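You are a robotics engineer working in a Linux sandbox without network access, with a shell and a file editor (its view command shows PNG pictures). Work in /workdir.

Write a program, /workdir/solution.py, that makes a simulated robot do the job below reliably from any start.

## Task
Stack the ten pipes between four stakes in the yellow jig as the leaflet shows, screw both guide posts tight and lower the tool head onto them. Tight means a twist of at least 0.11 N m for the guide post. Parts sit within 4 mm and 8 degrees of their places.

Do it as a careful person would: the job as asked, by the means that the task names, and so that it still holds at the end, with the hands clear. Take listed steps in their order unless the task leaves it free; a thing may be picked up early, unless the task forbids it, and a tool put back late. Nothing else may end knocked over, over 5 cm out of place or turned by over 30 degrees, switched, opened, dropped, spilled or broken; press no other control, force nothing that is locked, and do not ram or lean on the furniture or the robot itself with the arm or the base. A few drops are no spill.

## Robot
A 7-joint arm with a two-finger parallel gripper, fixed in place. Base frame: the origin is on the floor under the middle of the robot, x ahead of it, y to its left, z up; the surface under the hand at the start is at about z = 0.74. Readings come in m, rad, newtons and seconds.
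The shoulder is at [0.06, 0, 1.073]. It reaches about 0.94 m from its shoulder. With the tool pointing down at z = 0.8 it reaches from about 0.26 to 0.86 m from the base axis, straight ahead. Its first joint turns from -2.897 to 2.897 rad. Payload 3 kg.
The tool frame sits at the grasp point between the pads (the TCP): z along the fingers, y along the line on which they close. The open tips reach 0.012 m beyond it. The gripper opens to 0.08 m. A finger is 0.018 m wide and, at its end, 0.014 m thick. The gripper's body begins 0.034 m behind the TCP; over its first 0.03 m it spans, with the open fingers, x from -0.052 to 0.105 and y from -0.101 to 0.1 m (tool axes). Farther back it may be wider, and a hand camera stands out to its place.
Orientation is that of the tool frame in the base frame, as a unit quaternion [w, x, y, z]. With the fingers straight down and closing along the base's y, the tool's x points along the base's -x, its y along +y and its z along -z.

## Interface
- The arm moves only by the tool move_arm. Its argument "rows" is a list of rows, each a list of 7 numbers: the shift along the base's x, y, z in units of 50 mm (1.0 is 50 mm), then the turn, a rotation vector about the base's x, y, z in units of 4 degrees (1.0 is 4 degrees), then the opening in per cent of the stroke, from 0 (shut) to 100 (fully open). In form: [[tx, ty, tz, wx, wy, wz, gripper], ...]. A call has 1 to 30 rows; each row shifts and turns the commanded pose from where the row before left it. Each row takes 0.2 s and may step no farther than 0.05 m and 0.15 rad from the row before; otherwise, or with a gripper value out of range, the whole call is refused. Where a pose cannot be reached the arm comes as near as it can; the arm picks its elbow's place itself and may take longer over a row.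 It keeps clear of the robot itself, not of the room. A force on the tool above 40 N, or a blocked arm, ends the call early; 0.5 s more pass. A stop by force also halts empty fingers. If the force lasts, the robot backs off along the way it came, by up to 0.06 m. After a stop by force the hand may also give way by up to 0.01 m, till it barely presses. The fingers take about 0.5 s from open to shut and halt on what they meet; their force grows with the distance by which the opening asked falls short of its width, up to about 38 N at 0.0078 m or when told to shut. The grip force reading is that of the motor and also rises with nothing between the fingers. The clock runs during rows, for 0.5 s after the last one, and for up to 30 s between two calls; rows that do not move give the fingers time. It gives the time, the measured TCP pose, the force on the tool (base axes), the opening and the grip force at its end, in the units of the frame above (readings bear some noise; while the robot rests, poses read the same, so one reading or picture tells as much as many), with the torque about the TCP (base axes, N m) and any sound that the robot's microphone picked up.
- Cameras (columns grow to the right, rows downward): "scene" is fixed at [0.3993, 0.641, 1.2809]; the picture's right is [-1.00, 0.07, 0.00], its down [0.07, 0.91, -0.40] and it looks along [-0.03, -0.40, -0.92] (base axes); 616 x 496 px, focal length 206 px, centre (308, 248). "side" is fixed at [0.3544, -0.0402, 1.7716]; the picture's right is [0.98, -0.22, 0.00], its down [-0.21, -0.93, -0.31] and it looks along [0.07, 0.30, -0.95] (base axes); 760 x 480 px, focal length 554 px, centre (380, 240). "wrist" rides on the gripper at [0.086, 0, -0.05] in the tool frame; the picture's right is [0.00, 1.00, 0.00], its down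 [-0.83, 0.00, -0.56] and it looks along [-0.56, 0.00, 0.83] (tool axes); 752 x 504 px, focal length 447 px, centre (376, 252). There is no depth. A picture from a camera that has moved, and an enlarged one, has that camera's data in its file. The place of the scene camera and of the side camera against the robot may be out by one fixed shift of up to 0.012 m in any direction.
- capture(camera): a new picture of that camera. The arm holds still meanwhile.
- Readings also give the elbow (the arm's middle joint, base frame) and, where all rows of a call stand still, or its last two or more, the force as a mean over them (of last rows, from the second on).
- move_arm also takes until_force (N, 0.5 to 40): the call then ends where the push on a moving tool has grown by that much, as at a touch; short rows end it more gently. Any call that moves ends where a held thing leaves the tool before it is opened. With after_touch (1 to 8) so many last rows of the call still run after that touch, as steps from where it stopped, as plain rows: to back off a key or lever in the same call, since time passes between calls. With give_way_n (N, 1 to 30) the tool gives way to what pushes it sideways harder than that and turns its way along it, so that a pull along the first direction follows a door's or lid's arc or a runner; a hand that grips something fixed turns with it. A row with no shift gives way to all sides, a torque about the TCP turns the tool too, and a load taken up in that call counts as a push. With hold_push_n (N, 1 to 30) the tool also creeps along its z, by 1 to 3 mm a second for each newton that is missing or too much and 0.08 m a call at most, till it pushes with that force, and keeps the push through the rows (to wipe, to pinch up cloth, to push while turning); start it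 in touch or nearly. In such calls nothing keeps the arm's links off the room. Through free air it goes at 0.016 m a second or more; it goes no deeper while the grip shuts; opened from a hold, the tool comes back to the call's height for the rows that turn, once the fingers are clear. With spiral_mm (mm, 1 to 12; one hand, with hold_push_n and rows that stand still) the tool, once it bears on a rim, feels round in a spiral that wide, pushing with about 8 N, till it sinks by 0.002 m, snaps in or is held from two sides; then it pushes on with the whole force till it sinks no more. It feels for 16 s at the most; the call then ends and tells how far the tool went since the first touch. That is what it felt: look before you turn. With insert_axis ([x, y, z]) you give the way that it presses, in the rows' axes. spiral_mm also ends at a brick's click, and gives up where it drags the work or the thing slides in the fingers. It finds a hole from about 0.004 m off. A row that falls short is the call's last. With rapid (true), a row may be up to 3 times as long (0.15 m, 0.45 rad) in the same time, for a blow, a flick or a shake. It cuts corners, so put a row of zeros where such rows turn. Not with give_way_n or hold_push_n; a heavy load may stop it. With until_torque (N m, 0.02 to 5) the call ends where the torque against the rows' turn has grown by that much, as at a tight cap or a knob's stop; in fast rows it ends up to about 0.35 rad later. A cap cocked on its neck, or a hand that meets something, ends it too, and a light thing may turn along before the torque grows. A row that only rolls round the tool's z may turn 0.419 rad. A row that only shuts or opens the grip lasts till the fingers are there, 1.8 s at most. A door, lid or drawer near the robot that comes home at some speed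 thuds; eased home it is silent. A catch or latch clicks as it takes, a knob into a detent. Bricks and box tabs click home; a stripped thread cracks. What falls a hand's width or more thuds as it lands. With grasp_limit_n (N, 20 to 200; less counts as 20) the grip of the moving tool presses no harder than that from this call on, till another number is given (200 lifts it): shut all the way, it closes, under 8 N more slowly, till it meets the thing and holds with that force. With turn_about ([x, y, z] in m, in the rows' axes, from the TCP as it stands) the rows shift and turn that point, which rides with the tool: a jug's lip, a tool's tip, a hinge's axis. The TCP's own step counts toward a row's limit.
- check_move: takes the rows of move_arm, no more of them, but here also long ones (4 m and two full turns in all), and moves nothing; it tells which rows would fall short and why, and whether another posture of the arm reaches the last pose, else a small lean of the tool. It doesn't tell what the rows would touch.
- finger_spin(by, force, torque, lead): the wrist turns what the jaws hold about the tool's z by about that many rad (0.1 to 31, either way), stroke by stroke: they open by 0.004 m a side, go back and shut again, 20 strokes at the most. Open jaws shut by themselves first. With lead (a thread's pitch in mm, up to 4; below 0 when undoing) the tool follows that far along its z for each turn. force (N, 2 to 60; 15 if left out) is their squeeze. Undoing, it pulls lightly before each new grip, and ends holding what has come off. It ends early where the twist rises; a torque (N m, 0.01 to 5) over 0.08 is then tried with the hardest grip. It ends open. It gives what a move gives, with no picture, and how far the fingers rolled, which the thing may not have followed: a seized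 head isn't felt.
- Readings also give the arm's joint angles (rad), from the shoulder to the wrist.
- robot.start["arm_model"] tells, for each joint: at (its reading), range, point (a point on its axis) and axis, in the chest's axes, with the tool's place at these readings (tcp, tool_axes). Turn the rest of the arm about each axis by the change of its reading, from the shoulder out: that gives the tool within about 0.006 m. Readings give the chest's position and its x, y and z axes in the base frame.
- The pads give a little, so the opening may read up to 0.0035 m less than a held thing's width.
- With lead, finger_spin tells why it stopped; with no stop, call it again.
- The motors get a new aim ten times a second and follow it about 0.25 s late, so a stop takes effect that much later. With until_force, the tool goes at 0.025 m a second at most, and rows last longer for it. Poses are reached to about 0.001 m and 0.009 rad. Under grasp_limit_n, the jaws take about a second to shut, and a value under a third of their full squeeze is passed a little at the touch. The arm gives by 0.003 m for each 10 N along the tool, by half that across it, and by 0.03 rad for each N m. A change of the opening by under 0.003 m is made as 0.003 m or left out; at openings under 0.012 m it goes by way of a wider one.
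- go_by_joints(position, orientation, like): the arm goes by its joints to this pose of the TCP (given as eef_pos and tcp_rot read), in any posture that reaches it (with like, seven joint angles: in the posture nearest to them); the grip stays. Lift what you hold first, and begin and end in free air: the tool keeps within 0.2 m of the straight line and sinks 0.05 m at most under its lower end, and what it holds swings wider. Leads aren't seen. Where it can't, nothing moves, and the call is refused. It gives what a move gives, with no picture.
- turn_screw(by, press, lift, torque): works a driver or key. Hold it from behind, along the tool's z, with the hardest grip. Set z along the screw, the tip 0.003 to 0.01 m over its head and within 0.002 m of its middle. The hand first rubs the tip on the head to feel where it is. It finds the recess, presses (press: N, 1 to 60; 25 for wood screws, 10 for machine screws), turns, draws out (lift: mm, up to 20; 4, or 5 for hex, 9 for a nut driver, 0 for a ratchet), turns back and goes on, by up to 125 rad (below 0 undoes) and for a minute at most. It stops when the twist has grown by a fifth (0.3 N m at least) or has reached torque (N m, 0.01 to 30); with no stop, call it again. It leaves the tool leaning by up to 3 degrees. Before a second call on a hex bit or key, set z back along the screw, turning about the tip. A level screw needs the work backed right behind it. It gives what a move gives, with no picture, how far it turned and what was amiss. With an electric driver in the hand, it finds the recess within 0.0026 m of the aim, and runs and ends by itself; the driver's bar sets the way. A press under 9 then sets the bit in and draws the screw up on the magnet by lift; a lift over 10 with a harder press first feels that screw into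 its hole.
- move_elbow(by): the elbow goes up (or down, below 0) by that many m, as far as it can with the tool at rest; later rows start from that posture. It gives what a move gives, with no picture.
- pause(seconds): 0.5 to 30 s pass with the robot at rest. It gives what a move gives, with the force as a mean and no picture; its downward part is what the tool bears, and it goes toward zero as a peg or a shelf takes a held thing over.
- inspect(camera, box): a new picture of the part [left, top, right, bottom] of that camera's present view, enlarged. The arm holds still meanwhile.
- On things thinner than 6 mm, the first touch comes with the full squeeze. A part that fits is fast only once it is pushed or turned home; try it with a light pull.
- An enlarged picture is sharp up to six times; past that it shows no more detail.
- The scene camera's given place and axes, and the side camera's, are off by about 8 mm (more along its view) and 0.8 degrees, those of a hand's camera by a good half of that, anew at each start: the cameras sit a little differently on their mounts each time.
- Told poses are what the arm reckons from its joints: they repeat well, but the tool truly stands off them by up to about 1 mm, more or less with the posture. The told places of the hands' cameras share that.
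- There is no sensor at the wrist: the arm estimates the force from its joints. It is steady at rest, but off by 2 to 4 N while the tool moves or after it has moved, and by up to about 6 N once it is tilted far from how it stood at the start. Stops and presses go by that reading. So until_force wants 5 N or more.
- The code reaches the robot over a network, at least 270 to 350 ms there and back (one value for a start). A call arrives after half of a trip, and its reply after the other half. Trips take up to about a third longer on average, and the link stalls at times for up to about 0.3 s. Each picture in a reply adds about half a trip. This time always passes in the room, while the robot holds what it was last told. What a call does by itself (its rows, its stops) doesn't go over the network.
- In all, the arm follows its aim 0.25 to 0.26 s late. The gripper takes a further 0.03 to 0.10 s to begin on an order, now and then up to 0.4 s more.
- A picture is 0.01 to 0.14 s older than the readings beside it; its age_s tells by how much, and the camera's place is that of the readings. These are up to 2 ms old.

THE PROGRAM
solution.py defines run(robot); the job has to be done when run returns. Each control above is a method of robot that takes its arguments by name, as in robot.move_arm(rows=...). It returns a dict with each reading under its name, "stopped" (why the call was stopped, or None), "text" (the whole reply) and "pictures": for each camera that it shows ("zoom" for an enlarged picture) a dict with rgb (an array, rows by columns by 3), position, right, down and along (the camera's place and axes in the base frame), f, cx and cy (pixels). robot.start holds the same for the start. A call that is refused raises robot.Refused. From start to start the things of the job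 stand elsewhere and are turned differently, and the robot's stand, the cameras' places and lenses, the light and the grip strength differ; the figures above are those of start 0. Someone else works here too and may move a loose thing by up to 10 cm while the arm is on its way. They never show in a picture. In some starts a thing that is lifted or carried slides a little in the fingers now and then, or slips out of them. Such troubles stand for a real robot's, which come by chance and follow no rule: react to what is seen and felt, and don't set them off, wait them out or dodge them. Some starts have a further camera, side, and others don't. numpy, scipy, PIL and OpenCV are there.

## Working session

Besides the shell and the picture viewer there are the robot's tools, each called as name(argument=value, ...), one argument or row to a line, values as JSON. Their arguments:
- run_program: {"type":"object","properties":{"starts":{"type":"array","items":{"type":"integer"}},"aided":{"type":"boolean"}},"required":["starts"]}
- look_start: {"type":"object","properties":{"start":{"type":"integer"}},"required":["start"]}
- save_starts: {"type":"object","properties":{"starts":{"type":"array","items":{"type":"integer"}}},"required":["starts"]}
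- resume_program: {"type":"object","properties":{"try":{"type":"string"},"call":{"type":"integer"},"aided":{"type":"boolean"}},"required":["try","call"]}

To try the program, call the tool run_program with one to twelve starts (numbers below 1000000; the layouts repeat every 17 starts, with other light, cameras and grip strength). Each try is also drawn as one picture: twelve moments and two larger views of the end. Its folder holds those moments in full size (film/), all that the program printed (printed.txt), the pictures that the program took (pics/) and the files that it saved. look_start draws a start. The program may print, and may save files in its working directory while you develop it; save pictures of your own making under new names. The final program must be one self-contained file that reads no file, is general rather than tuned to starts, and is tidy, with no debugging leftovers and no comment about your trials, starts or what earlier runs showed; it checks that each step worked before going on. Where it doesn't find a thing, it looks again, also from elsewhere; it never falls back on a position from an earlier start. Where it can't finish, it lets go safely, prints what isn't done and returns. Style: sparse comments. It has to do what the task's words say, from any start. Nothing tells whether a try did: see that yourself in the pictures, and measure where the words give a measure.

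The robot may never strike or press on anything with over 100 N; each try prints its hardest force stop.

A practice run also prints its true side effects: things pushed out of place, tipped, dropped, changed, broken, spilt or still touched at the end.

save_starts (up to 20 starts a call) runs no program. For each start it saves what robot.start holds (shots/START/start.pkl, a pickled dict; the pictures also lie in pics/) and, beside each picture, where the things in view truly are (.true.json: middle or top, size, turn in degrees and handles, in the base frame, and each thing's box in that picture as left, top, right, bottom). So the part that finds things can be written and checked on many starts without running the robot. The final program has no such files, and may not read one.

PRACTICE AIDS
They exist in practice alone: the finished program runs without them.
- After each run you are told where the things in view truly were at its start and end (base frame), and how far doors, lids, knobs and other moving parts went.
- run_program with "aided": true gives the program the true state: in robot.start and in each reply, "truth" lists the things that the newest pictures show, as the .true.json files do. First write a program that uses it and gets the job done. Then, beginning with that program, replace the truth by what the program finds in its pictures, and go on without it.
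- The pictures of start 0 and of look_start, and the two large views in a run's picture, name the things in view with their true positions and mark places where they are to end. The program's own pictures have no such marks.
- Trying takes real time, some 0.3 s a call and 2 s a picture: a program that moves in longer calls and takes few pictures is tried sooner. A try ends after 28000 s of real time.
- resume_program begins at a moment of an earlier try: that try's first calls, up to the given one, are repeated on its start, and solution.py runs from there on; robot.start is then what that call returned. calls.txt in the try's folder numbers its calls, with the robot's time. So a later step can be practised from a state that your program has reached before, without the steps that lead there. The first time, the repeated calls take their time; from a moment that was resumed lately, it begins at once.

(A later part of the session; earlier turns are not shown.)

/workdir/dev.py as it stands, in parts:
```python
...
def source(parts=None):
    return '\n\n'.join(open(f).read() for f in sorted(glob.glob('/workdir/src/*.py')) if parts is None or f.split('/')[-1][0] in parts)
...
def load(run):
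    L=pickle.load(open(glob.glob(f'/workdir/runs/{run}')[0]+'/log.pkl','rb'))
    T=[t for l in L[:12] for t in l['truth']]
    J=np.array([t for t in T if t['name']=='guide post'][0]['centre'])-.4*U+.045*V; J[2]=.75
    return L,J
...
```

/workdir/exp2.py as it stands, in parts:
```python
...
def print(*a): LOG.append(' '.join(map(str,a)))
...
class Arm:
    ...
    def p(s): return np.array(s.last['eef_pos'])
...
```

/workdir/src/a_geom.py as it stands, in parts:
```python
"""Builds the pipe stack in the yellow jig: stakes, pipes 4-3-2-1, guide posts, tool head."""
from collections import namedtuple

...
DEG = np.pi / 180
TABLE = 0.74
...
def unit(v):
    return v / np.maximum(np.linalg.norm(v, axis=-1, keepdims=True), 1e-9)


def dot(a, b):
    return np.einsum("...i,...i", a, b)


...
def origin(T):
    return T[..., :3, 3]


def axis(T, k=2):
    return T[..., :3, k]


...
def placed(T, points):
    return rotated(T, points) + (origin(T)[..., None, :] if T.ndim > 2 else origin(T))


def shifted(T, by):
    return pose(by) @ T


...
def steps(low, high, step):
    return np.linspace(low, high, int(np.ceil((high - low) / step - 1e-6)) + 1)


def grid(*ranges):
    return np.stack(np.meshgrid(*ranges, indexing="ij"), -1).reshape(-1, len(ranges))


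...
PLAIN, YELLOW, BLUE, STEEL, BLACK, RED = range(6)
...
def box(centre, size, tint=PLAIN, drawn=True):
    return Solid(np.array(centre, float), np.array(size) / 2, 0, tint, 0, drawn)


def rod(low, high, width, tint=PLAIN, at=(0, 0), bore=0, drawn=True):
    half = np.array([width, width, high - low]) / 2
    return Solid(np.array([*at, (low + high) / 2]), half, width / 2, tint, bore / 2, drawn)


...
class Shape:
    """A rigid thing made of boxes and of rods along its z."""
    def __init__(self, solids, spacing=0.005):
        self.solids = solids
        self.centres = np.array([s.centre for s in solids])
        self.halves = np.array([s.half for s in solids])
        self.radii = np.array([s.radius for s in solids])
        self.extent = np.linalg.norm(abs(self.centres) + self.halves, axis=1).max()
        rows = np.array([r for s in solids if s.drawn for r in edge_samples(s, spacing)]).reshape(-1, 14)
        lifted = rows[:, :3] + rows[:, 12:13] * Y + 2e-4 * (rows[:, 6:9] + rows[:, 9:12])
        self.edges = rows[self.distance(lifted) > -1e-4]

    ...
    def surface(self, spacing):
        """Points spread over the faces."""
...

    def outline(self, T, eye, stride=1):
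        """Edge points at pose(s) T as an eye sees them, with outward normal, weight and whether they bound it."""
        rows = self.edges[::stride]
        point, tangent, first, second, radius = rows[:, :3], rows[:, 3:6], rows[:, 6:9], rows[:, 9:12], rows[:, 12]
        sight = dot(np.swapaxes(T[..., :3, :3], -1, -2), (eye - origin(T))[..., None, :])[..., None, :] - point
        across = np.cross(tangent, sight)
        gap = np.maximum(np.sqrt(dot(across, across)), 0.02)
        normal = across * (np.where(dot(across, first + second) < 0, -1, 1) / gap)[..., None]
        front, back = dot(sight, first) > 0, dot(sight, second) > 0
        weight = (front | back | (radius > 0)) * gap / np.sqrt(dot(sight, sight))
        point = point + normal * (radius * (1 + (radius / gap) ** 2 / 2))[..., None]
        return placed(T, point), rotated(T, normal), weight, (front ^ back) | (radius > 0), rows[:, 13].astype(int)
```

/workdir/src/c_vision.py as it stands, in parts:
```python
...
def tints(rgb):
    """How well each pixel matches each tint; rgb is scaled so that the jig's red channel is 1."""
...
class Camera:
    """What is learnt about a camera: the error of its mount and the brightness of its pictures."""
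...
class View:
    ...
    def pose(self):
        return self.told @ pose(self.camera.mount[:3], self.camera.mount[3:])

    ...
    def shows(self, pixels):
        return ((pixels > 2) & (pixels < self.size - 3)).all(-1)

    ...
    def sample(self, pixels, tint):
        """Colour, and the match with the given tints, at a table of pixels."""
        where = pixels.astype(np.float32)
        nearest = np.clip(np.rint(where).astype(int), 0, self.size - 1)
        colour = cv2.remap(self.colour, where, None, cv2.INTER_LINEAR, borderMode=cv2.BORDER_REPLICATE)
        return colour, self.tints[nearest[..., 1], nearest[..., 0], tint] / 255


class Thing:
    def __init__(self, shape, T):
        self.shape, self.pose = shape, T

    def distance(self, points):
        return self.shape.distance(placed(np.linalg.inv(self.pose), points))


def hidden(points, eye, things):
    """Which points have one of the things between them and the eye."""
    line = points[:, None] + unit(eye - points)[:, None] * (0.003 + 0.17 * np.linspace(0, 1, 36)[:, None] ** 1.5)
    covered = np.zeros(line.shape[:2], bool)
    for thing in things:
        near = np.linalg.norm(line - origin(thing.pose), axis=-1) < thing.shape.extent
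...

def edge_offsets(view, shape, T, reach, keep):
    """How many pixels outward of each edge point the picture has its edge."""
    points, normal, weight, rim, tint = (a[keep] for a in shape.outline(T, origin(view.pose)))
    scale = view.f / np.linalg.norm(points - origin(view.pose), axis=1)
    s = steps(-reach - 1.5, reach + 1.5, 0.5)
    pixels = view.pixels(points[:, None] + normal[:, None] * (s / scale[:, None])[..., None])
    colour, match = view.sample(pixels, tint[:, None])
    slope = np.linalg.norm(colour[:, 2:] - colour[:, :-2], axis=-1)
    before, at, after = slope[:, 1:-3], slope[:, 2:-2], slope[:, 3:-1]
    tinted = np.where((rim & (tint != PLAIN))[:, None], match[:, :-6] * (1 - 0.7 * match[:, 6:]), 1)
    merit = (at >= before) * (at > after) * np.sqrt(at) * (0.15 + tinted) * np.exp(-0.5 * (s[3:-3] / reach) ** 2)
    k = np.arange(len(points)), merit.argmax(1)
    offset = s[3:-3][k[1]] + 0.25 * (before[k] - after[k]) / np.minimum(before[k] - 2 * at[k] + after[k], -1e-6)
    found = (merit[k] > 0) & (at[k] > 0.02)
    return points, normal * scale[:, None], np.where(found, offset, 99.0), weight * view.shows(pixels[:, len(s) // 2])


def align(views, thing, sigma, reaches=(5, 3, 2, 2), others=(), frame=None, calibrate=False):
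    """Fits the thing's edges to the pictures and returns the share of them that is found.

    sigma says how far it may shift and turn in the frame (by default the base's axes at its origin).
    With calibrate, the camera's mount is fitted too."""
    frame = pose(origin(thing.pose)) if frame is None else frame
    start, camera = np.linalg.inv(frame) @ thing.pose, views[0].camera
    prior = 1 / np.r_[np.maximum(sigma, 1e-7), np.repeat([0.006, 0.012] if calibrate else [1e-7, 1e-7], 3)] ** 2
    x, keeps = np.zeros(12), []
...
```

```bash
cd /workdir && python3 - <<'E'
s=open('src/a_geom.py').read()
s=s.replace("""        self.extent = np.linalg.norm(abs(self.centres) + self.halves, axis=1).max()
""","""        self.low, self.high = (self.centres - self.halves).min(0), (self.centres + self.halves).max(0)
""")
s=s.replace("def outline(self, T, eye, stride=1):","def outline(self, T, eye, pick=slice(None)):").replace("rows = self.edges[::stride]","rows = self.edges[pick]")
s=s.replace('''"""Edge points at pose(s) T as an eye sees them, with outward normal, weight and whether they bound it."""''','''"""The edges at pose(s) T as an eye sees them: points, outward normals, weights, which are rims, tints."""''')
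s+='''

class Thing:
    def __init__(self, shape, T, kind=None):
        self.shape, self.pose, self.kind = shape, T, kind

    def distance(self, points, cap=0.03):
        local = placed(np.linalg.inv(self.pose), points)
        near = ((local > self.shape.low - cap) & (local < self.shape.high + cap)).all(-1)
        gap = np.full(near.shape, cap)
        gap[near] = np.minimum(self.shape.distance(local[near]), cap)
        return gap
'''
open('src/a_geom.py','w').write(s)

s=open('src/c_vision.py').read()
a=s.index('class Thing:'); b=s.index('def edge_offsets')
s=s[:a]+'''def in_sight(view, thing, others):
    """Which of the thing's edge points the picture can show."""
    eye = origin(view.pose)
    points, _, weight, _, _ = thing.shape.outline(thing.pose, eye)
    keep = (weight > 0) & view.shows(view.pixels(points))
    way = 0.003 + 0.17 * np.linspace(0, 1, 36)[:, None] ** 1.5
    lines = points[keep, None] + unit(eye - points[keep])[:, None] * way
    keep[keep] = np.min([t.distance(lines, 0.0).min(1) for t in (thing, *others)], 0) > -4e-4
    return keep


def agreement(views, shape, poses, reach, picks=None):
    """For each pose, from 0 to 1: how well the pictures show the shape's colours, and its edges within reach."""
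    total, count = 0, 8
    for view, pick in zip(views, picks or [slice(None, None, 3)] * len(views)):
        points, normal, weight, rim, tint = shape.outline(poses, origin(view.pose), pick)
        if not len(tint):
            continue
        inner, outer = view.pixels(points - reach * normal), view.pixels(points + reach * normal)
        (a, match_a), (b, match_b) = view.sample(inner, tint), view.sample(outer, tint)
        contrast = np.tanh(np.linalg.norm(a - b, axis=-1) / 0.15)
        match = np.where(rim, match_a * (1 - 0.4 * match_b * (tint != PLAIN)), np.maximum(match_a, match_b))
        weight = weight * view.shows(inner)
        total = total + (weight * match * np.where(tint == PLAIN, contrast, 0.3 + 0.7 * contrast)).sum(1)
        count = count + weight.sum(1)
    return total / count + np.zeros(len(poses))


def settle(views, thing, sigma, frame):
    """Moves the thing, by a random search, to the pose nearby that agrees best with the pictures."""
    rng, start = np.random.default_rng(0), np.linalg.inv(frame) @ thing.pose
    mean, spread = np.zeros(6), np.diag(np.square(sigma))
    for reach in (0.005, 0.004, 0.003, 0.003, 0.002, 0.002, 0.0015, 0.001):
        tries = np.r_[[mean], rng.multivariate_normal(mean, spread, 160)]
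        scores = agreement(views, thing.shape, frame @ pose(tries[:, :3], tries[:, 3:]) @ start, reach)
        best = tries[np.argsort(-scores)[:16]]
        mean, spread = best.mean(0), 0.3 * spread + 0.7 * np.cov(best.T)
    thing.pose = frame @ pose(mean[:3], mean[3:]) @ start


'''+s[b:]
s=s.replace("(a[keep] for a in shape.outline(T, origin(view.pose)))","shape.outline(T, origin(view.pose), keep)")
a=s.index('def align(')
s=s[:a]+'''def align(views, thing, sigma, frame, others=(), reaches=(5, 3, 2, 2), calibrate=False):
    """Fits the thing's edges to the pictures, with calibrate the camera's mount too, and returns the agreement.

    sigma says how far it may shift along and turn about the frame's axes."""
    start, camera = np.linalg.inv(frame) @ thing.pose, views[0].camera
    prior = 1 / np.maximum(np.r_[sigma, np.repeat([0.006, 0.012], 3) * calibrate], 1e-7) ** 2
    x, keeps = np.zeros(12), [in_sight(view, thing, others) for view in views]
    if not np.any(keeps):
        return 0.0
    for reach in reaches:
        rows = []
        for view, keep in zip(views, keeps):
            if keep.any():
                points, normal, offset, weight = edge_offsets(view, thing.shape, thing.pose, reach, keep)
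                own, cameras = (np.c_[normal @ F[:3, :3], np.cross(points - origin(F), normal) @ F[:3, :3]]
                                for F in (frame, view.pose))
                rows.append(np.c_[own, -cameras, offset, weight * min(1, 60 / keep.sum())])
        rows = np.concatenate(rows)
        J, offset, weight, step = rows[:, :12], rows[:, 12], rows[:, 13], np.zeros(12)
        for spread in np.geomspace(reach, max(0.5, reach / 5), 6):
            w = weight / (1 + ((offset - J @ step) / spread) ** 2) ** 2
            step = np.linalg.solve(J.T * w @ J + np.diag(prior), J.T @ (w * offset) - prior * x)
        x += step
        thing.pose = frame @ pose(x[:3], x[3:6]) @ start
        camera.mount = camera.mount + step[6:] * calibrate
    return agreement(views, thing.shape, thing.pose[None], 0.0012, keeps)[0]


def spread(shift, turn):
    return np.r_[shift * np.ones(3), turn * np.ones(3) * DEG]


def locate(views, thing, sigma, frame, others):
    """Refines a pose that is about right, widening the search if that pays; returns the agreement."""
    rival = Thing(thing.shape, thing.pose)
    score = align(views, thing, sigma, frame, others)
    settle(views, rival, 2.5 * sigma, frame)
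    rival_score = align(views, rival, sigma, frame, others)
    if rival_score > score + 0.05:
        thing.pose, score = rival.pose, rival_score
    return score


def fit_at(views, kind, seed, others):
    """The best fit of a part of this kind that covers the seed point, and its agreement."""
    guesses = shifted(kind.guesses, seed)
    scores = agreement(views, kind.shape, guesses, 0.004)
    fits = []
    for _ in range(3):
        best = guesses[scores.argmax()]
        part = Thing(kind.shape, best, kind)
        settle(views, part, spread(np.array([0.004, 0.004, kind.slide]), kind.wobble), best)
        if kind is STAKE and abs(part.pose[2, 2]) > 0.99:
            # Its foot is hidden in a socket, so only the top tells how high it stands.
            part.pose = shifted(part.pose, (TABLE + 0.045 - part.pose[2, 3]) * Z)
        fits.append((align(views, part, spread(0.004, 3), part.pose, others, (8, 5, 3, 2)), part))
        scores[dot(axis(guesses, kind.long_axis), axis(best, kind.long_axis)) > 0.95] = 0
    return max(fits, key=lambda fit: fit[0])


def search(views, kind, wanted, frame, half, others):
    """Finds up to so many parts of a kind in a box of the bench, where all pictures show their tint."""
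    cell = max(0.004, kind.girth / 5)
    ranges = steps(-half[0], half[0], cell), steps(-half[1], half[1], cell), steps(0, kind.height, cell)
    points = placed(frame, grid(*ranges))
    total, count = np.zeros(len(points)), np.full(len(points), 0.5)
    for view in views:
        pixels = view.pixels(points)
        shown = view.shows(pixels)
        column, row = np.rint(pixels[shown]).astype(int).T
        total[shown] += view.tints[row, column, kind.tint] / 255
        count += shown
    votes = ((total / count) ** 2 * (count > 2)).reshape([len(r) for r in ranges])
    votes = ndimage.gaussian_filter(votes, kind.girth / 4 / cell).ravel()
    points, votes = points[votes > 0.12], votes[votes > 0.12]
    for other in others:
        if other.kind:
            votes[other.distance(points) < 0.003] = 0
    found = []
    for _ in range(2 * wanted + 12):
        if not votes.any() or sum(score > kind.sure + 0.1 for score, _ in found) >= wanted:
            break
        seed = points[votes.argmax()]
        known = [*others, *(part for _, part in found)]
        score, part = fit_at(views, kind, seed, known)
        votes[np.linalg.norm(points - seed, axis=1) < kind.girth] = 0
        core = placed(part.pose, kind.core)
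        if score > kind.sure and core[:, 2].min() > TABLE and all(
                np.mean(other.distance(core) < 0) < 0.2 for other in known if other.kind):
            found.append((score, part))
            votes[part.distance(points) < 0.008] = 0
    return [part for _, part in sorted(found, key=lambda fit: -fit[0])[:wanted]]
'''
open('src/c_vision.py','w').write(s)
E
cat > src/b_kit.py <<'E'
# ---------------------------------------------------------------- the hand

DOWN = pose(turn=np.pi * Y)
SIDES = (1, -1)
HAND_BODY = Shape([
    box((0, 0, -0.045), (0.042, 0.202, 0.022)),
    box((0, 0, -0.076), (0.064, 0.202, 0.048)),
    box((-0.04, 0, -0.075), (0.024, 0.036, 0.05)),
    box((0.068, 0, -0.068), (0.074, 0.05, 0.054)),
    rod(-0.2, -0.1, 0.1)], 0.1).surface(0.01)


@lru_cache(None)
def hand_points(opening):
    """Points on the hand in the tool frame, and the extra room that each of them wants."""
    fingers = Shape([box((0, side * (opening / 2 + thick / 2), z), (wide, thick, 0.024)) for side in SIDES
                     for wide, thick, z in ((0.018, 0.014, 0), (0.021, 0.026, -0.024))], 0.1).surface(0.006)
    return np.r_[fingers, HAND_BODY], np.repeat([0, 0.003], [len(fingers), len(HAND_BODY)])


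def backed(T, by):
    return T @ pose(-np.multiply.outer(by, Z))


# ---------------------------------------------------------------- the kit

Grasp = namedtuple("Grasp", "pose width opening cost exact")


def grasps(width, alongs, pitches, cost=0.0, exact=True, gaps=(0.006,)):
    """Tool poses in a part's frame, closing along its y. Only exact ones show the part well enough to seat it."""
    made = []
    for along, pitch, depth, gap in grid(alongs, np.array(pitches) * DEG, (0, 0.004, 0.007, 0.01), gaps):
        corner = 0.012 * abs(np.sin(pitch)) + 0.009 * abs(np.cos(pitch))
        if depth == 0 or (width < 0.04 and abs(pitch) > 40 * DEG and depth < corner - 0.0043):
            T = pose((-depth * np.sign(pitch), 0, along)) @ DOWN @ pose(turn=-pitch * Y)
            made.append(Grasp(T, width, width + 2 * gap, cost + 80 * depth + 400 * (gaps[0] - gap), exact))
    return made


def directions(step, lowest):
    """Poses whose z axes cover the sky down to that far from the zenith."""
    return pose(turn=[tilt * (np.cos(a) * X + np.sin(a) * Y) for tilt in steps(0, lowest * DEG, step * DEG)
                      for a in steps(0, 2 * np.pi, step * DEG / (np.sin(tilt) + 1e-3))[1:]])


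class Kind:
    """A sort of part: how it looks, how it can lie and how it can be held."""

    def __init__(self, name, count, solids, tint, girth, sure, holds, guesses, twins, lying, slide=0.004):
        self.name, self.count, self.shape, self.tint, self.girth = name, count, Shape(solids), tint, girth
        self.sure, self.guesses, self.twins, self.lying, self.slide = sure, guesses, twins, lying, slide
        self.round = len(twins) > 2
        self.long_axis = 2 if self.round else 1
        self.wobble = np.array([5, 5, 0 if self.round else 5])
        self.height = 0.24
        self.skin = self.shape.surface(0.008)
        self.core = np.outer(np.linspace(self.shape.low[2], self.shape.high[2], 12)[1:-1], Z)
        self.grasps = [g for g in holds if self.shape.distance(
            placed(backed(g.pose, steps(0, 0.03, 0.01)), hand_points(g.opening)[0])).min() > 0.0015]


SPINS = pose(turn=np.outer(np.r_[steps(-165, 180, 15), 7, -7, 22, -22], DEG * Z))
EITHER_END = np.r_[SPINS, pose(turn=np.pi * X) @ SPINS]
TOP_DOWN, TIGHT = (0, 6, 12, 18, 25, 32), (0.006, 0.003)


def flat(height):
    return [pose(height * Z, np.pi / 2 * Y)]


STAKE = Kind(
    "stake", 4, [rod(-0.0357, 0.0357, 0.0118, BLUE), rod(-0.0375, 0.0375, 0.008, BLUE, drawn=False)], BLUE, 0.012, 0.45,
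    grasps(0.012, [0.0235], TOP_DOWN)
    + grasps(0.012, (0.028, 0.02, 0.012, 0.004), (42, 48, 55), 0.5, gaps=TIGHT)
    + grasps(0.012, (0, 0.012, 0.022, 0.031), (90, 70, -70, -90), 0.5, False, TIGHT),
    directions(12, 90), EITHER_END, flat(0.006), slide=0.02)
PIPE = Kind(
    "pipe", 10, [rod(-0.0697, 0.0697, 0.0335, STEEL, bore=0.026)], STEEL, 0.034, 0.4,
    [Grasp(pose((-0.0045, 0, along)) @ DOWN @ pose(turn=-np.pi / 2 * Y), 0.0337, 0.0337 + 2 * gap,
           60 * abs(along) + 400 * (0.006 - gap), True) for along, gap in grid((0, 0.02, -0.02), TIGHT)]
    + grasps(0.0337, (0.04, 0.058), (0, 25, 48, 70, 90, -90), 2, False),
    directions(12, 90), EITHER_END, flat(0.017), slide=0.035)
POST = Kind(
    "guide post", 2, [rod(-0.1285, -0.1175, 0.01), rod(-0.1175, 0.0393, 0.0158), rod(-0.014, 0.014, 0.0236, BLACK),
                      rod(0.0393, 0.067, 0.01), rod(0.067, 0.0705, 0.005, drawn=False)], BLACK, 0.024, 0.45,
    grasps(0.016, [0.0395], TOP_DOWN)
    + grasps(0.024, [0], (55, 60, 66, 73), 0.5, gaps=TIGHT)
    + grasps(0.016, [0.036], (42, 50), 3, gaps=TIGHT)
    + grasps(0.024, [0], (90, -70, -90), 0.8, False, TIGHT)
    + grasps(0.016, (-0.03, -0.045, -0.06), (90, 72, -72, -90), 0.5, False, TIGHT),
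    directions(5, 115), SPINS, flat(0.012))
HEAD_RESTS = [pose(height * Z, turn * DEG * Y) for height, turn in ((0.065, 0), (0.024, 90), (0.022, 180))]
HEAD = Kind(
    "tool head", 1, [box((0, 0, 0), (0.0443, 0.0587, 0.0424), RED), box((0, 0, -0.026), (0.0178, 0.226, 0.0074)),
                     box((0, 0, -0.0328), (0.05, 0.056, 0.004)), box((0, 0, -0.05), (0.041, 0.04, 0.03), BLACK),
                     *(rod(-0.0294, -0.0164, 0.024, at=(0, side * 0.124), bore=0.0113) for side in SIDES)],
    RED, 0.045, 0.45, grasps(0.06, [0.006], steps(-140, 140, 10), gaps=(0.01,)),
    np.array([pose(turn=yaw * DEG * Z) @ pose(turn=roll * DEG * Y) for yaw, roll in
              grid(steps(5, 360, 5), (0, 90, 180))]), pose(turn=[0 * Z, np.pi * Z]), HEAD_RESTS)
KINDS = PIPE, STAKE, HEAD, POST

# The jig's frame: x along its plate, y away from the robot, z = 0 on top of the plate.
PLATE = 0.01
JIG = Shape([box((0, 0, -PLATE / 2), (0.2995, 0.1497, PLATE), YELLOW),
             *(rod(0, 0.0217, 0.03, at=(side * 0.124, 0), bore=0.01) for side in SIDES),
             *(rod(0, 0.0217, 0.024, YELLOW, at=at, bore=0.012) for at in grid((0.083, -0.083), (0.045, -0.045))),
             *(box((0, side * 0.045, 0.013), (0.14, 0.02, 0.026), drawn=False) for side in SIDES)], 0.008)
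SOCKET = Shape([box((0, 0, 0.002), (0.04, 0.065, 0.004), drawn=False), rod(0, 0.0245, 0.024)])
CRADLE = Shape([box((side * 0.045, 0, high / 2), (wide, long, high)) for side in SIDES
                for wide, long, high in ((0.026, 0.064, 0.005), (0.021, 0.034, 0.024))], 0.1)
E
sed -i 's/^from collections import namedtuple/from collections import namedtuple\nfrom functools import lru_cache/' src/a_geom.py
cat > t_search.py <<'E'
from dev import *
t0=time.time(); exec(source('abc')); print('load',time.time()-t0,[(k.name,len(k.grasps),len(k.guesses),len(k.shape.edges)) for k in KINDS],len(HAND_BODY))
cal=pickle.load(open('cal.pkl','rb'))
fa=fit_at; tried=[]
def fit_at(*a):
    r=fa(*a); tried.append(r); return r
for r in [r for r in cal if r[-3:] in sys.argv[1:]]:
    L,J=load(r); cam=Camera(); cam.mount=cal[r][0]
    v=View(L[2]['pic'],cam,380); cam.light=float(np.median(v.rgb[...,0][v.tints[...,YELLOW]>200]))
    views=[View(l['pic'],cam,380) for l in L[:16] if l['tag'] in('jig','survey')]
    jig=Thing(JIG,cal[r][1]); F=jig.pose@pose(-PLATE*Z); things=[jig]; T=[t for l in L[:12] for t in l['truth']]
    for k in KINDS:
        t0=time.time(); tried.clear(); f=search(views,k,k.count,F,(.55,.24),things); things+=f
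        tr=np.array([t['centre'] for t in T if k.name in t['name']])
        if k is POST: tr=np.r_[tr[:1],tr[:1]+.09*V]+.0285*Z
        if k is HEAD: tr=tr+.022*Z
        e=np.array([min((origin(p.pose)-tr),key=np.linalg.norm) for p in f]).reshape(-1,3)*1000
        print(r[-3:],k.name,len(f),'t%.1f'%(time.time()-t0),'ok',np.round([s for s,p in tried if p in f],2),'no',np.round([s for s,p in tried if p not in f],2),'maxerr',abs(e).max(0).round(1) if len(e) else '','z',e[:,2].mean().round(1))
E
python3 t_search.py 201 202 203
```

```text
load 1.138472080230713 [('pipe', 38, 172, 136), ('stake', 214, 172, 68), ('tool head', 22, 216, 658), ('guide post', 144, 1219, 198)] 1640
201 pipe 5 t19.1 ok [0.43 0.4  0.4  0.4  0.45] no [0.38 0.38 0.35 0.41 0.34 0.33 0.3  0.38 0.37 0.34 0.34 0.35 0.46 0.39 0.36 0.34 0.36 0.36 0.33 0.38 0.36 0.31 0.38 0.47 0.44 0.37 0.35] maxerr [33.2 36.2 27.3] z 4.7
201 stake 1 t7.9 ok [0.45] no [0.39 0.37 0.45 0.43 0.4  0.37 0.39 0.42 0.38 0.39 0.43 0.43 0.41 0.41 0.4  0.43 0.4  0.51 0.37] maxerr [0.8 2.7 0.6] z 0.6
201 tool head 1 t2.5 ok [0.77] no [] maxerr [0.  0.3 0. ] z 0.0
201 guide post 1 t16.6 ok [0.55] no [0.4  0.39 0.43 0.42 0.39 0.38 0.38 0.43 0.36 0.37 0.4  0.37 0.41 0.39 0.41] maxerr [0.2 1.6 1. ] z 1.0
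202 pipe 6 t18.5 ok [0.45 0.42 0.41 0.4  0.43 0.57] no [0.35 0.35 0.34 0.38 0.39 0.32 0.36 0.39 0.37 0.4  0.3  0.38 0.49 0.43 0.36 0.43 0.28 0.38 0.38 0.37 0.36 0.35 0.39 0.5  0.4  0.35] maxerr [33.1 40.  19.3] z -2.2
202 stake 4 t6.6 ok [0.55 0.52 0.54 0.52] no [0.6  0.57 0.59 0.59 0.56 0.57 0.58 0.61 0.52 0.32 0.32 0.26] maxerr [ 3.7 10.1  1.9] z 0.9
202 tool head 1 t2.5 ok [0.82] no [] maxerr [1.9 0.  0.5] z -0.5
202 guide post 1 t16.0 ok [0.67] no [0.35 0.42 0.4  0.41 0.37 0.4  0.38 0.37 0.37 0.35 0.39 0.35 0.44 0.39 0.36] maxerr [1.6 0.3 0.5] z 0.5
203 pipe 2 t18.6 ok [0.44 0.41] no [0.35 0.38 0.36 0.34 0.34 0.35 0.37 0.39 0.37 0.38 0.37 0.31 0.34 0.39 0.34 0.39 0.39 0.36 0.35 0.36 0.37 0.32 0.4  0.35 0.38 0.39 0.38 0.38 0.38 0.4 ] maxerr [29.3 39.8 19.7] z -9.9
203 stake 3 t6.6 ok [0.48 0.49 0.48] no [0.45 0.44 0.42 0.45 0.54 0.42 0.51 0.5  0.51 0.42 0.49 0.3  0.23] maxerr [5.6 4.5 1.5] z 0.6
203 tool head 1 t2.4 ok [0.79] no [] maxerr [0.9 0.4 0.4] z -0.4
203 guide post 0 t16.1 ok [] no [0.39 0.39 0.38 0.4  0.39 0.36 0.38 0.39 0.4  0.37 0.42 0.37 0.39 0.42 0.41 0.41] maxerr  z nan/workdir/t_search.py:18: RuntimeWarning: Mean of empty slice.
  print(r[-3:],k.name,len(f),'t%.1f'%(time.time()-t0),'ok',np.round([s for s,p in tried if p in f],2),'no',np.round([s for s,p in tried if p not in f],2),'maxerr',abs(e).max(0).round(1) if len(e) else '','z',e[:,2].mean().round(1))
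numpy/_core/_methods.py:144: RuntimeWarning: invalid value encountered in scalar divide
  ret = ret.dtype.type(ret / rcount)
```

```bash
cd /workdir; ls; ls src runs; cat src/a_geom.py
```

```text
cal.pkl
cal003.npy
colstat.py
dev.py
dimfit.py
dump.py
exp2.py
exp_full.py
lib0.py
lib1.py
m1.py
m2.py
m3.py
m4.py
meas.py
pics
runs
sheet.py
shots
solution.py
src
start0
t1.py
t2.py
t3.py
t_cal.py
t_dims.py
t_search.py
v
runs:
002_start0
003_start0
004_start0
005_start12
006_start12
007_start101
007_start103
007_start104
007_start107
007_start108
007_start112
007_start113
007_start117
008_start201
008_start202
008_start203
008_start204
008_start205
008_start206
008_start207
008_start208
008_start209
008_start210
008_start211
008_start212
009_start0

src:
a_geom.py
b_kit.py
c_vision.py
"""Builds the pipe stack in the yellow jig: stakes, pipes 4-3-2-1, guide posts, tool head."""
from collections import namedtuple
from functools import lru_cache

import cv2
import numpy as np
from scipy import ndimage
from scipy.spatial.transform import Rotation

X, Y, Z = np.eye(3)
DEG = np.pi / 180
TABLE = 0.74
SHOULDER = np.array([0.06, 0, 1.073])


class Trouble(Exception):
    """A step that can't be done."""


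# ---------------------------------------------------------------- geometry

def unit(v):
    return v / np.maximum(np.linalg.norm(v, axis=-1, keepdims=True), 1e-9)


def dot(a, b):
    return np.einsum("...i,...i", a, b)


def angle(a, b):
    return np.arccos(np.clip(dot(unit(a), unit(b)), -1, 1))


def pose(shift=(0, 0, 0), turn=(0, 0, 0)):
    """4x4 poses from shifts and rotation vectors, one or many."""
    shift, turn = np.broadcast_arrays(np.asarray(shift, float), np.asarray(turn, float))
    T = np.zeros(shift.shape[:-1] + (4, 4))
    T[..., :3, :3] = Rotation.from_rotvec(turn.reshape(-1, 3).copy()).as_matrix().reshape(shift.shape + (3,))
    T[..., :3, 3], T[..., 3, 3] = shift, 1
    return T


def origin(T):
    return T[..., :3, 3]


def axis(T, k=2):
    return T[..., :3, k]


def rotated(T, v):
    return v @ np.swapaxes(T[..., :3, :3], -1, -2)


def placed(T, points):
    return rotated(T, points) + (origin(T)[..., None, :] if T.ndim > 2 else origin(T))


def shifted(T, by):
    return pose(by) @ T


def turned(T, by, about=None):
    about = origin(T) if about is None else about
    return pose(about, by) @ pose(-about) @ T


def swing(a, b):
    """The shortest rotation vector that takes direction a to b."""
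    return unit(np.cross(a, b) + 1e-7 * X) * angle(a, b)[..., None]


def turn_between(A, B):
    return Rotation.from_matrix(B[:3, :3] @ A[:3, :3].T).as_rotvec()


def steps(low, high, step):
    return np.linspace(low, high, int(np.ceil((high - low) / step - 1e-6)) + 1)


def grid(*ranges):
    return np.stack(np.meshgrid(*ranges, indexing="ij"), -1).reshape(-1, len(ranges))


# ---------------------------------------------------------------- shapes

PLAIN, YELLOW, BLUE, STEEL, BLACK, RED = range(6)
Solid = namedtuple("Solid", "centre half radius tint bore drawn")


def box(centre, size, tint=PLAIN, drawn=True):
    return Solid(np.array(centre, float), np.array(size) / 2, 0, tint, 0, drawn)


def rod(low, high, width, tint=PLAIN, at=(0, 0), bore=0, drawn=True):
    half = np.array([width, width, high - low]) / 2
    return Solid(np.array([*at, (low + high) / 2]), half, width / 2, tint, bore / 2, drawn)


def edge_samples(solid, spacing):
    """Rows of point, tangent, the two faces' normals, outline radius and tint."""
    def along(half):
        count = max(2, round(2 * half / spacing))
        return (2 * (np.arange(count) + 0.5) / count - 1) * half

    def row(point, tangent, first, second, radius=0):
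        return [*(solid.centre + point), *tangent, *first, *second, radius, solid.tint]

    half, rows = solid.half, []
    if solid.radius:
        rows += [row(z * Z, side * Z, 0 * Z, 0 * Z, solid.radius) for side in (1, -1) for z in along(half[2])]
        for a in np.arange(20) * np.pi / 10:
            out = np.cos(a) * X + np.sin(a) * Y
            for cap in (Z, -Z):
                rows.append(row(solid.radius * out + half * cap, np.cross(Z, out), cap, out))
                if solid.bore:
                    rows.append(row(solid.bore * out + half * cap, np.cross(Z, out), cap, cap))
    else:
        for run, first, second in ((X, Y, Z), (Y, Z, X), (Z, X, Y)):
            for a, b in grid((1, -1), (1, -1)):
                corner = half * (a * first + b * second)
                rows += [row(corner + s * run, run, a * first, b * second) for s in along(half @ run)]
    return rows


class Shape:
    """A rigid thing made of boxes and of rods along its z."""

    def __init__(self, solids, spacing=0.005):
        self.solids = solids
        self.centres = np.array([s.centre for s in solids])
        self.halves = np.array([s.half for s in solids])
        self.radii = np.array([s.radius for s in solids])
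        self.low, self.high = (self.centres - self.halves).min(0), (self.centres + self.halves).max(0)
        rows = np.array([r for s in solids if s.drawn for r in edge_samples(s, spacing)]).reshape(-1, 14)
        lifted = rows[:, :3] + rows[:, 12:13] * Y + 2e-4 * (rows[:, 6:9] + rows[:, 9:12])
        self.edges = rows[self.distance(lifted) > -1e-4]

    def distance(self, points):
        q = abs(points[..., None, :] - self.centres) - self.halves
        a, b, up = q[..., 0] + self.radii, q[..., 1] + self.radii, q[..., 2]
        side = np.hypot(np.maximum(a, 0), np.maximum(b, 0)) + np.minimum(np.maximum(a, b), 0) - self.radii
        return (np.hypot(np.maximum(side, 0), np.maximum(up, 0)) + np.minimum(np.maximum(side, up), 0)).min(-1)

    def surface(self, spacing):
        """Points spread over the faces."""
        points = []
        for s in self.solids:
            block = grid(*(steps(-h, h, spacing) for h in s.half))
            block = block[(abs(block) > s.half - 1e-6).any(1)]
            if s.radius:
                block[:, :2] *= s.radius / np.maximum(np.hypot(block[:, 0], block[:, 1]), s.radius)[:, None]
            points.append(block + s.centre)
        points = np.concatenate(points)
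        return points[self.distance(points) > -1e-3]

    def outline(self, T, eye, pick=slice(None)):
        """The edges at pose(s) T as an eye sees them: points, outward normals, weights, which are rims, tints."""
        rows = self.edges[pick]
        point, tangent, first, second, radius = rows[:, :3], rows[:, 3:6], rows[:, 6:9], rows[:, 9:12], rows[:, 12]
        sight = dot(np.swapaxes(T[..., :3, :3], -1, -2), (eye - origin(T))[..., None, :])[..., None, :] - point
        across = np.cross(tangent, sight)
        gap = np.maximum(np.sqrt(dot(across, across)), 0.02)
        normal = across * (np.where(dot(across, first + second) < 0, -1, 1) / gap)[..., None]
        front, back = dot(sight, first) > 0, dot(sight, second) > 0
        weight = (front | back | (radius > 0)) * gap / np.sqrt(dot(sight, sight))
        point = point + normal * (radius * (1 + (radius / gap) ** 2 / 2))[..., None]
        return placed(T, point), rotated(T, normal), weight, (front ^ back) | (radius > 0), rows[:, 13].astype(int)


class Thing:
    def __init__(self, shape, T, kind=None):
        self.shape, self.pose, self.kind = shape, T, kind

    def distance(self, points, cap=0.03):
        local = placed(np.linalg.inv(self.pose), points)
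        near = ((local > self.shape.low - cap) & (local < self.shape.high + cap)).all(-1)
        gap = np.full(near.shape, cap)
        gap[near] = np.minimum(self.shape.distance(local[near]), cap)
        return gap
```

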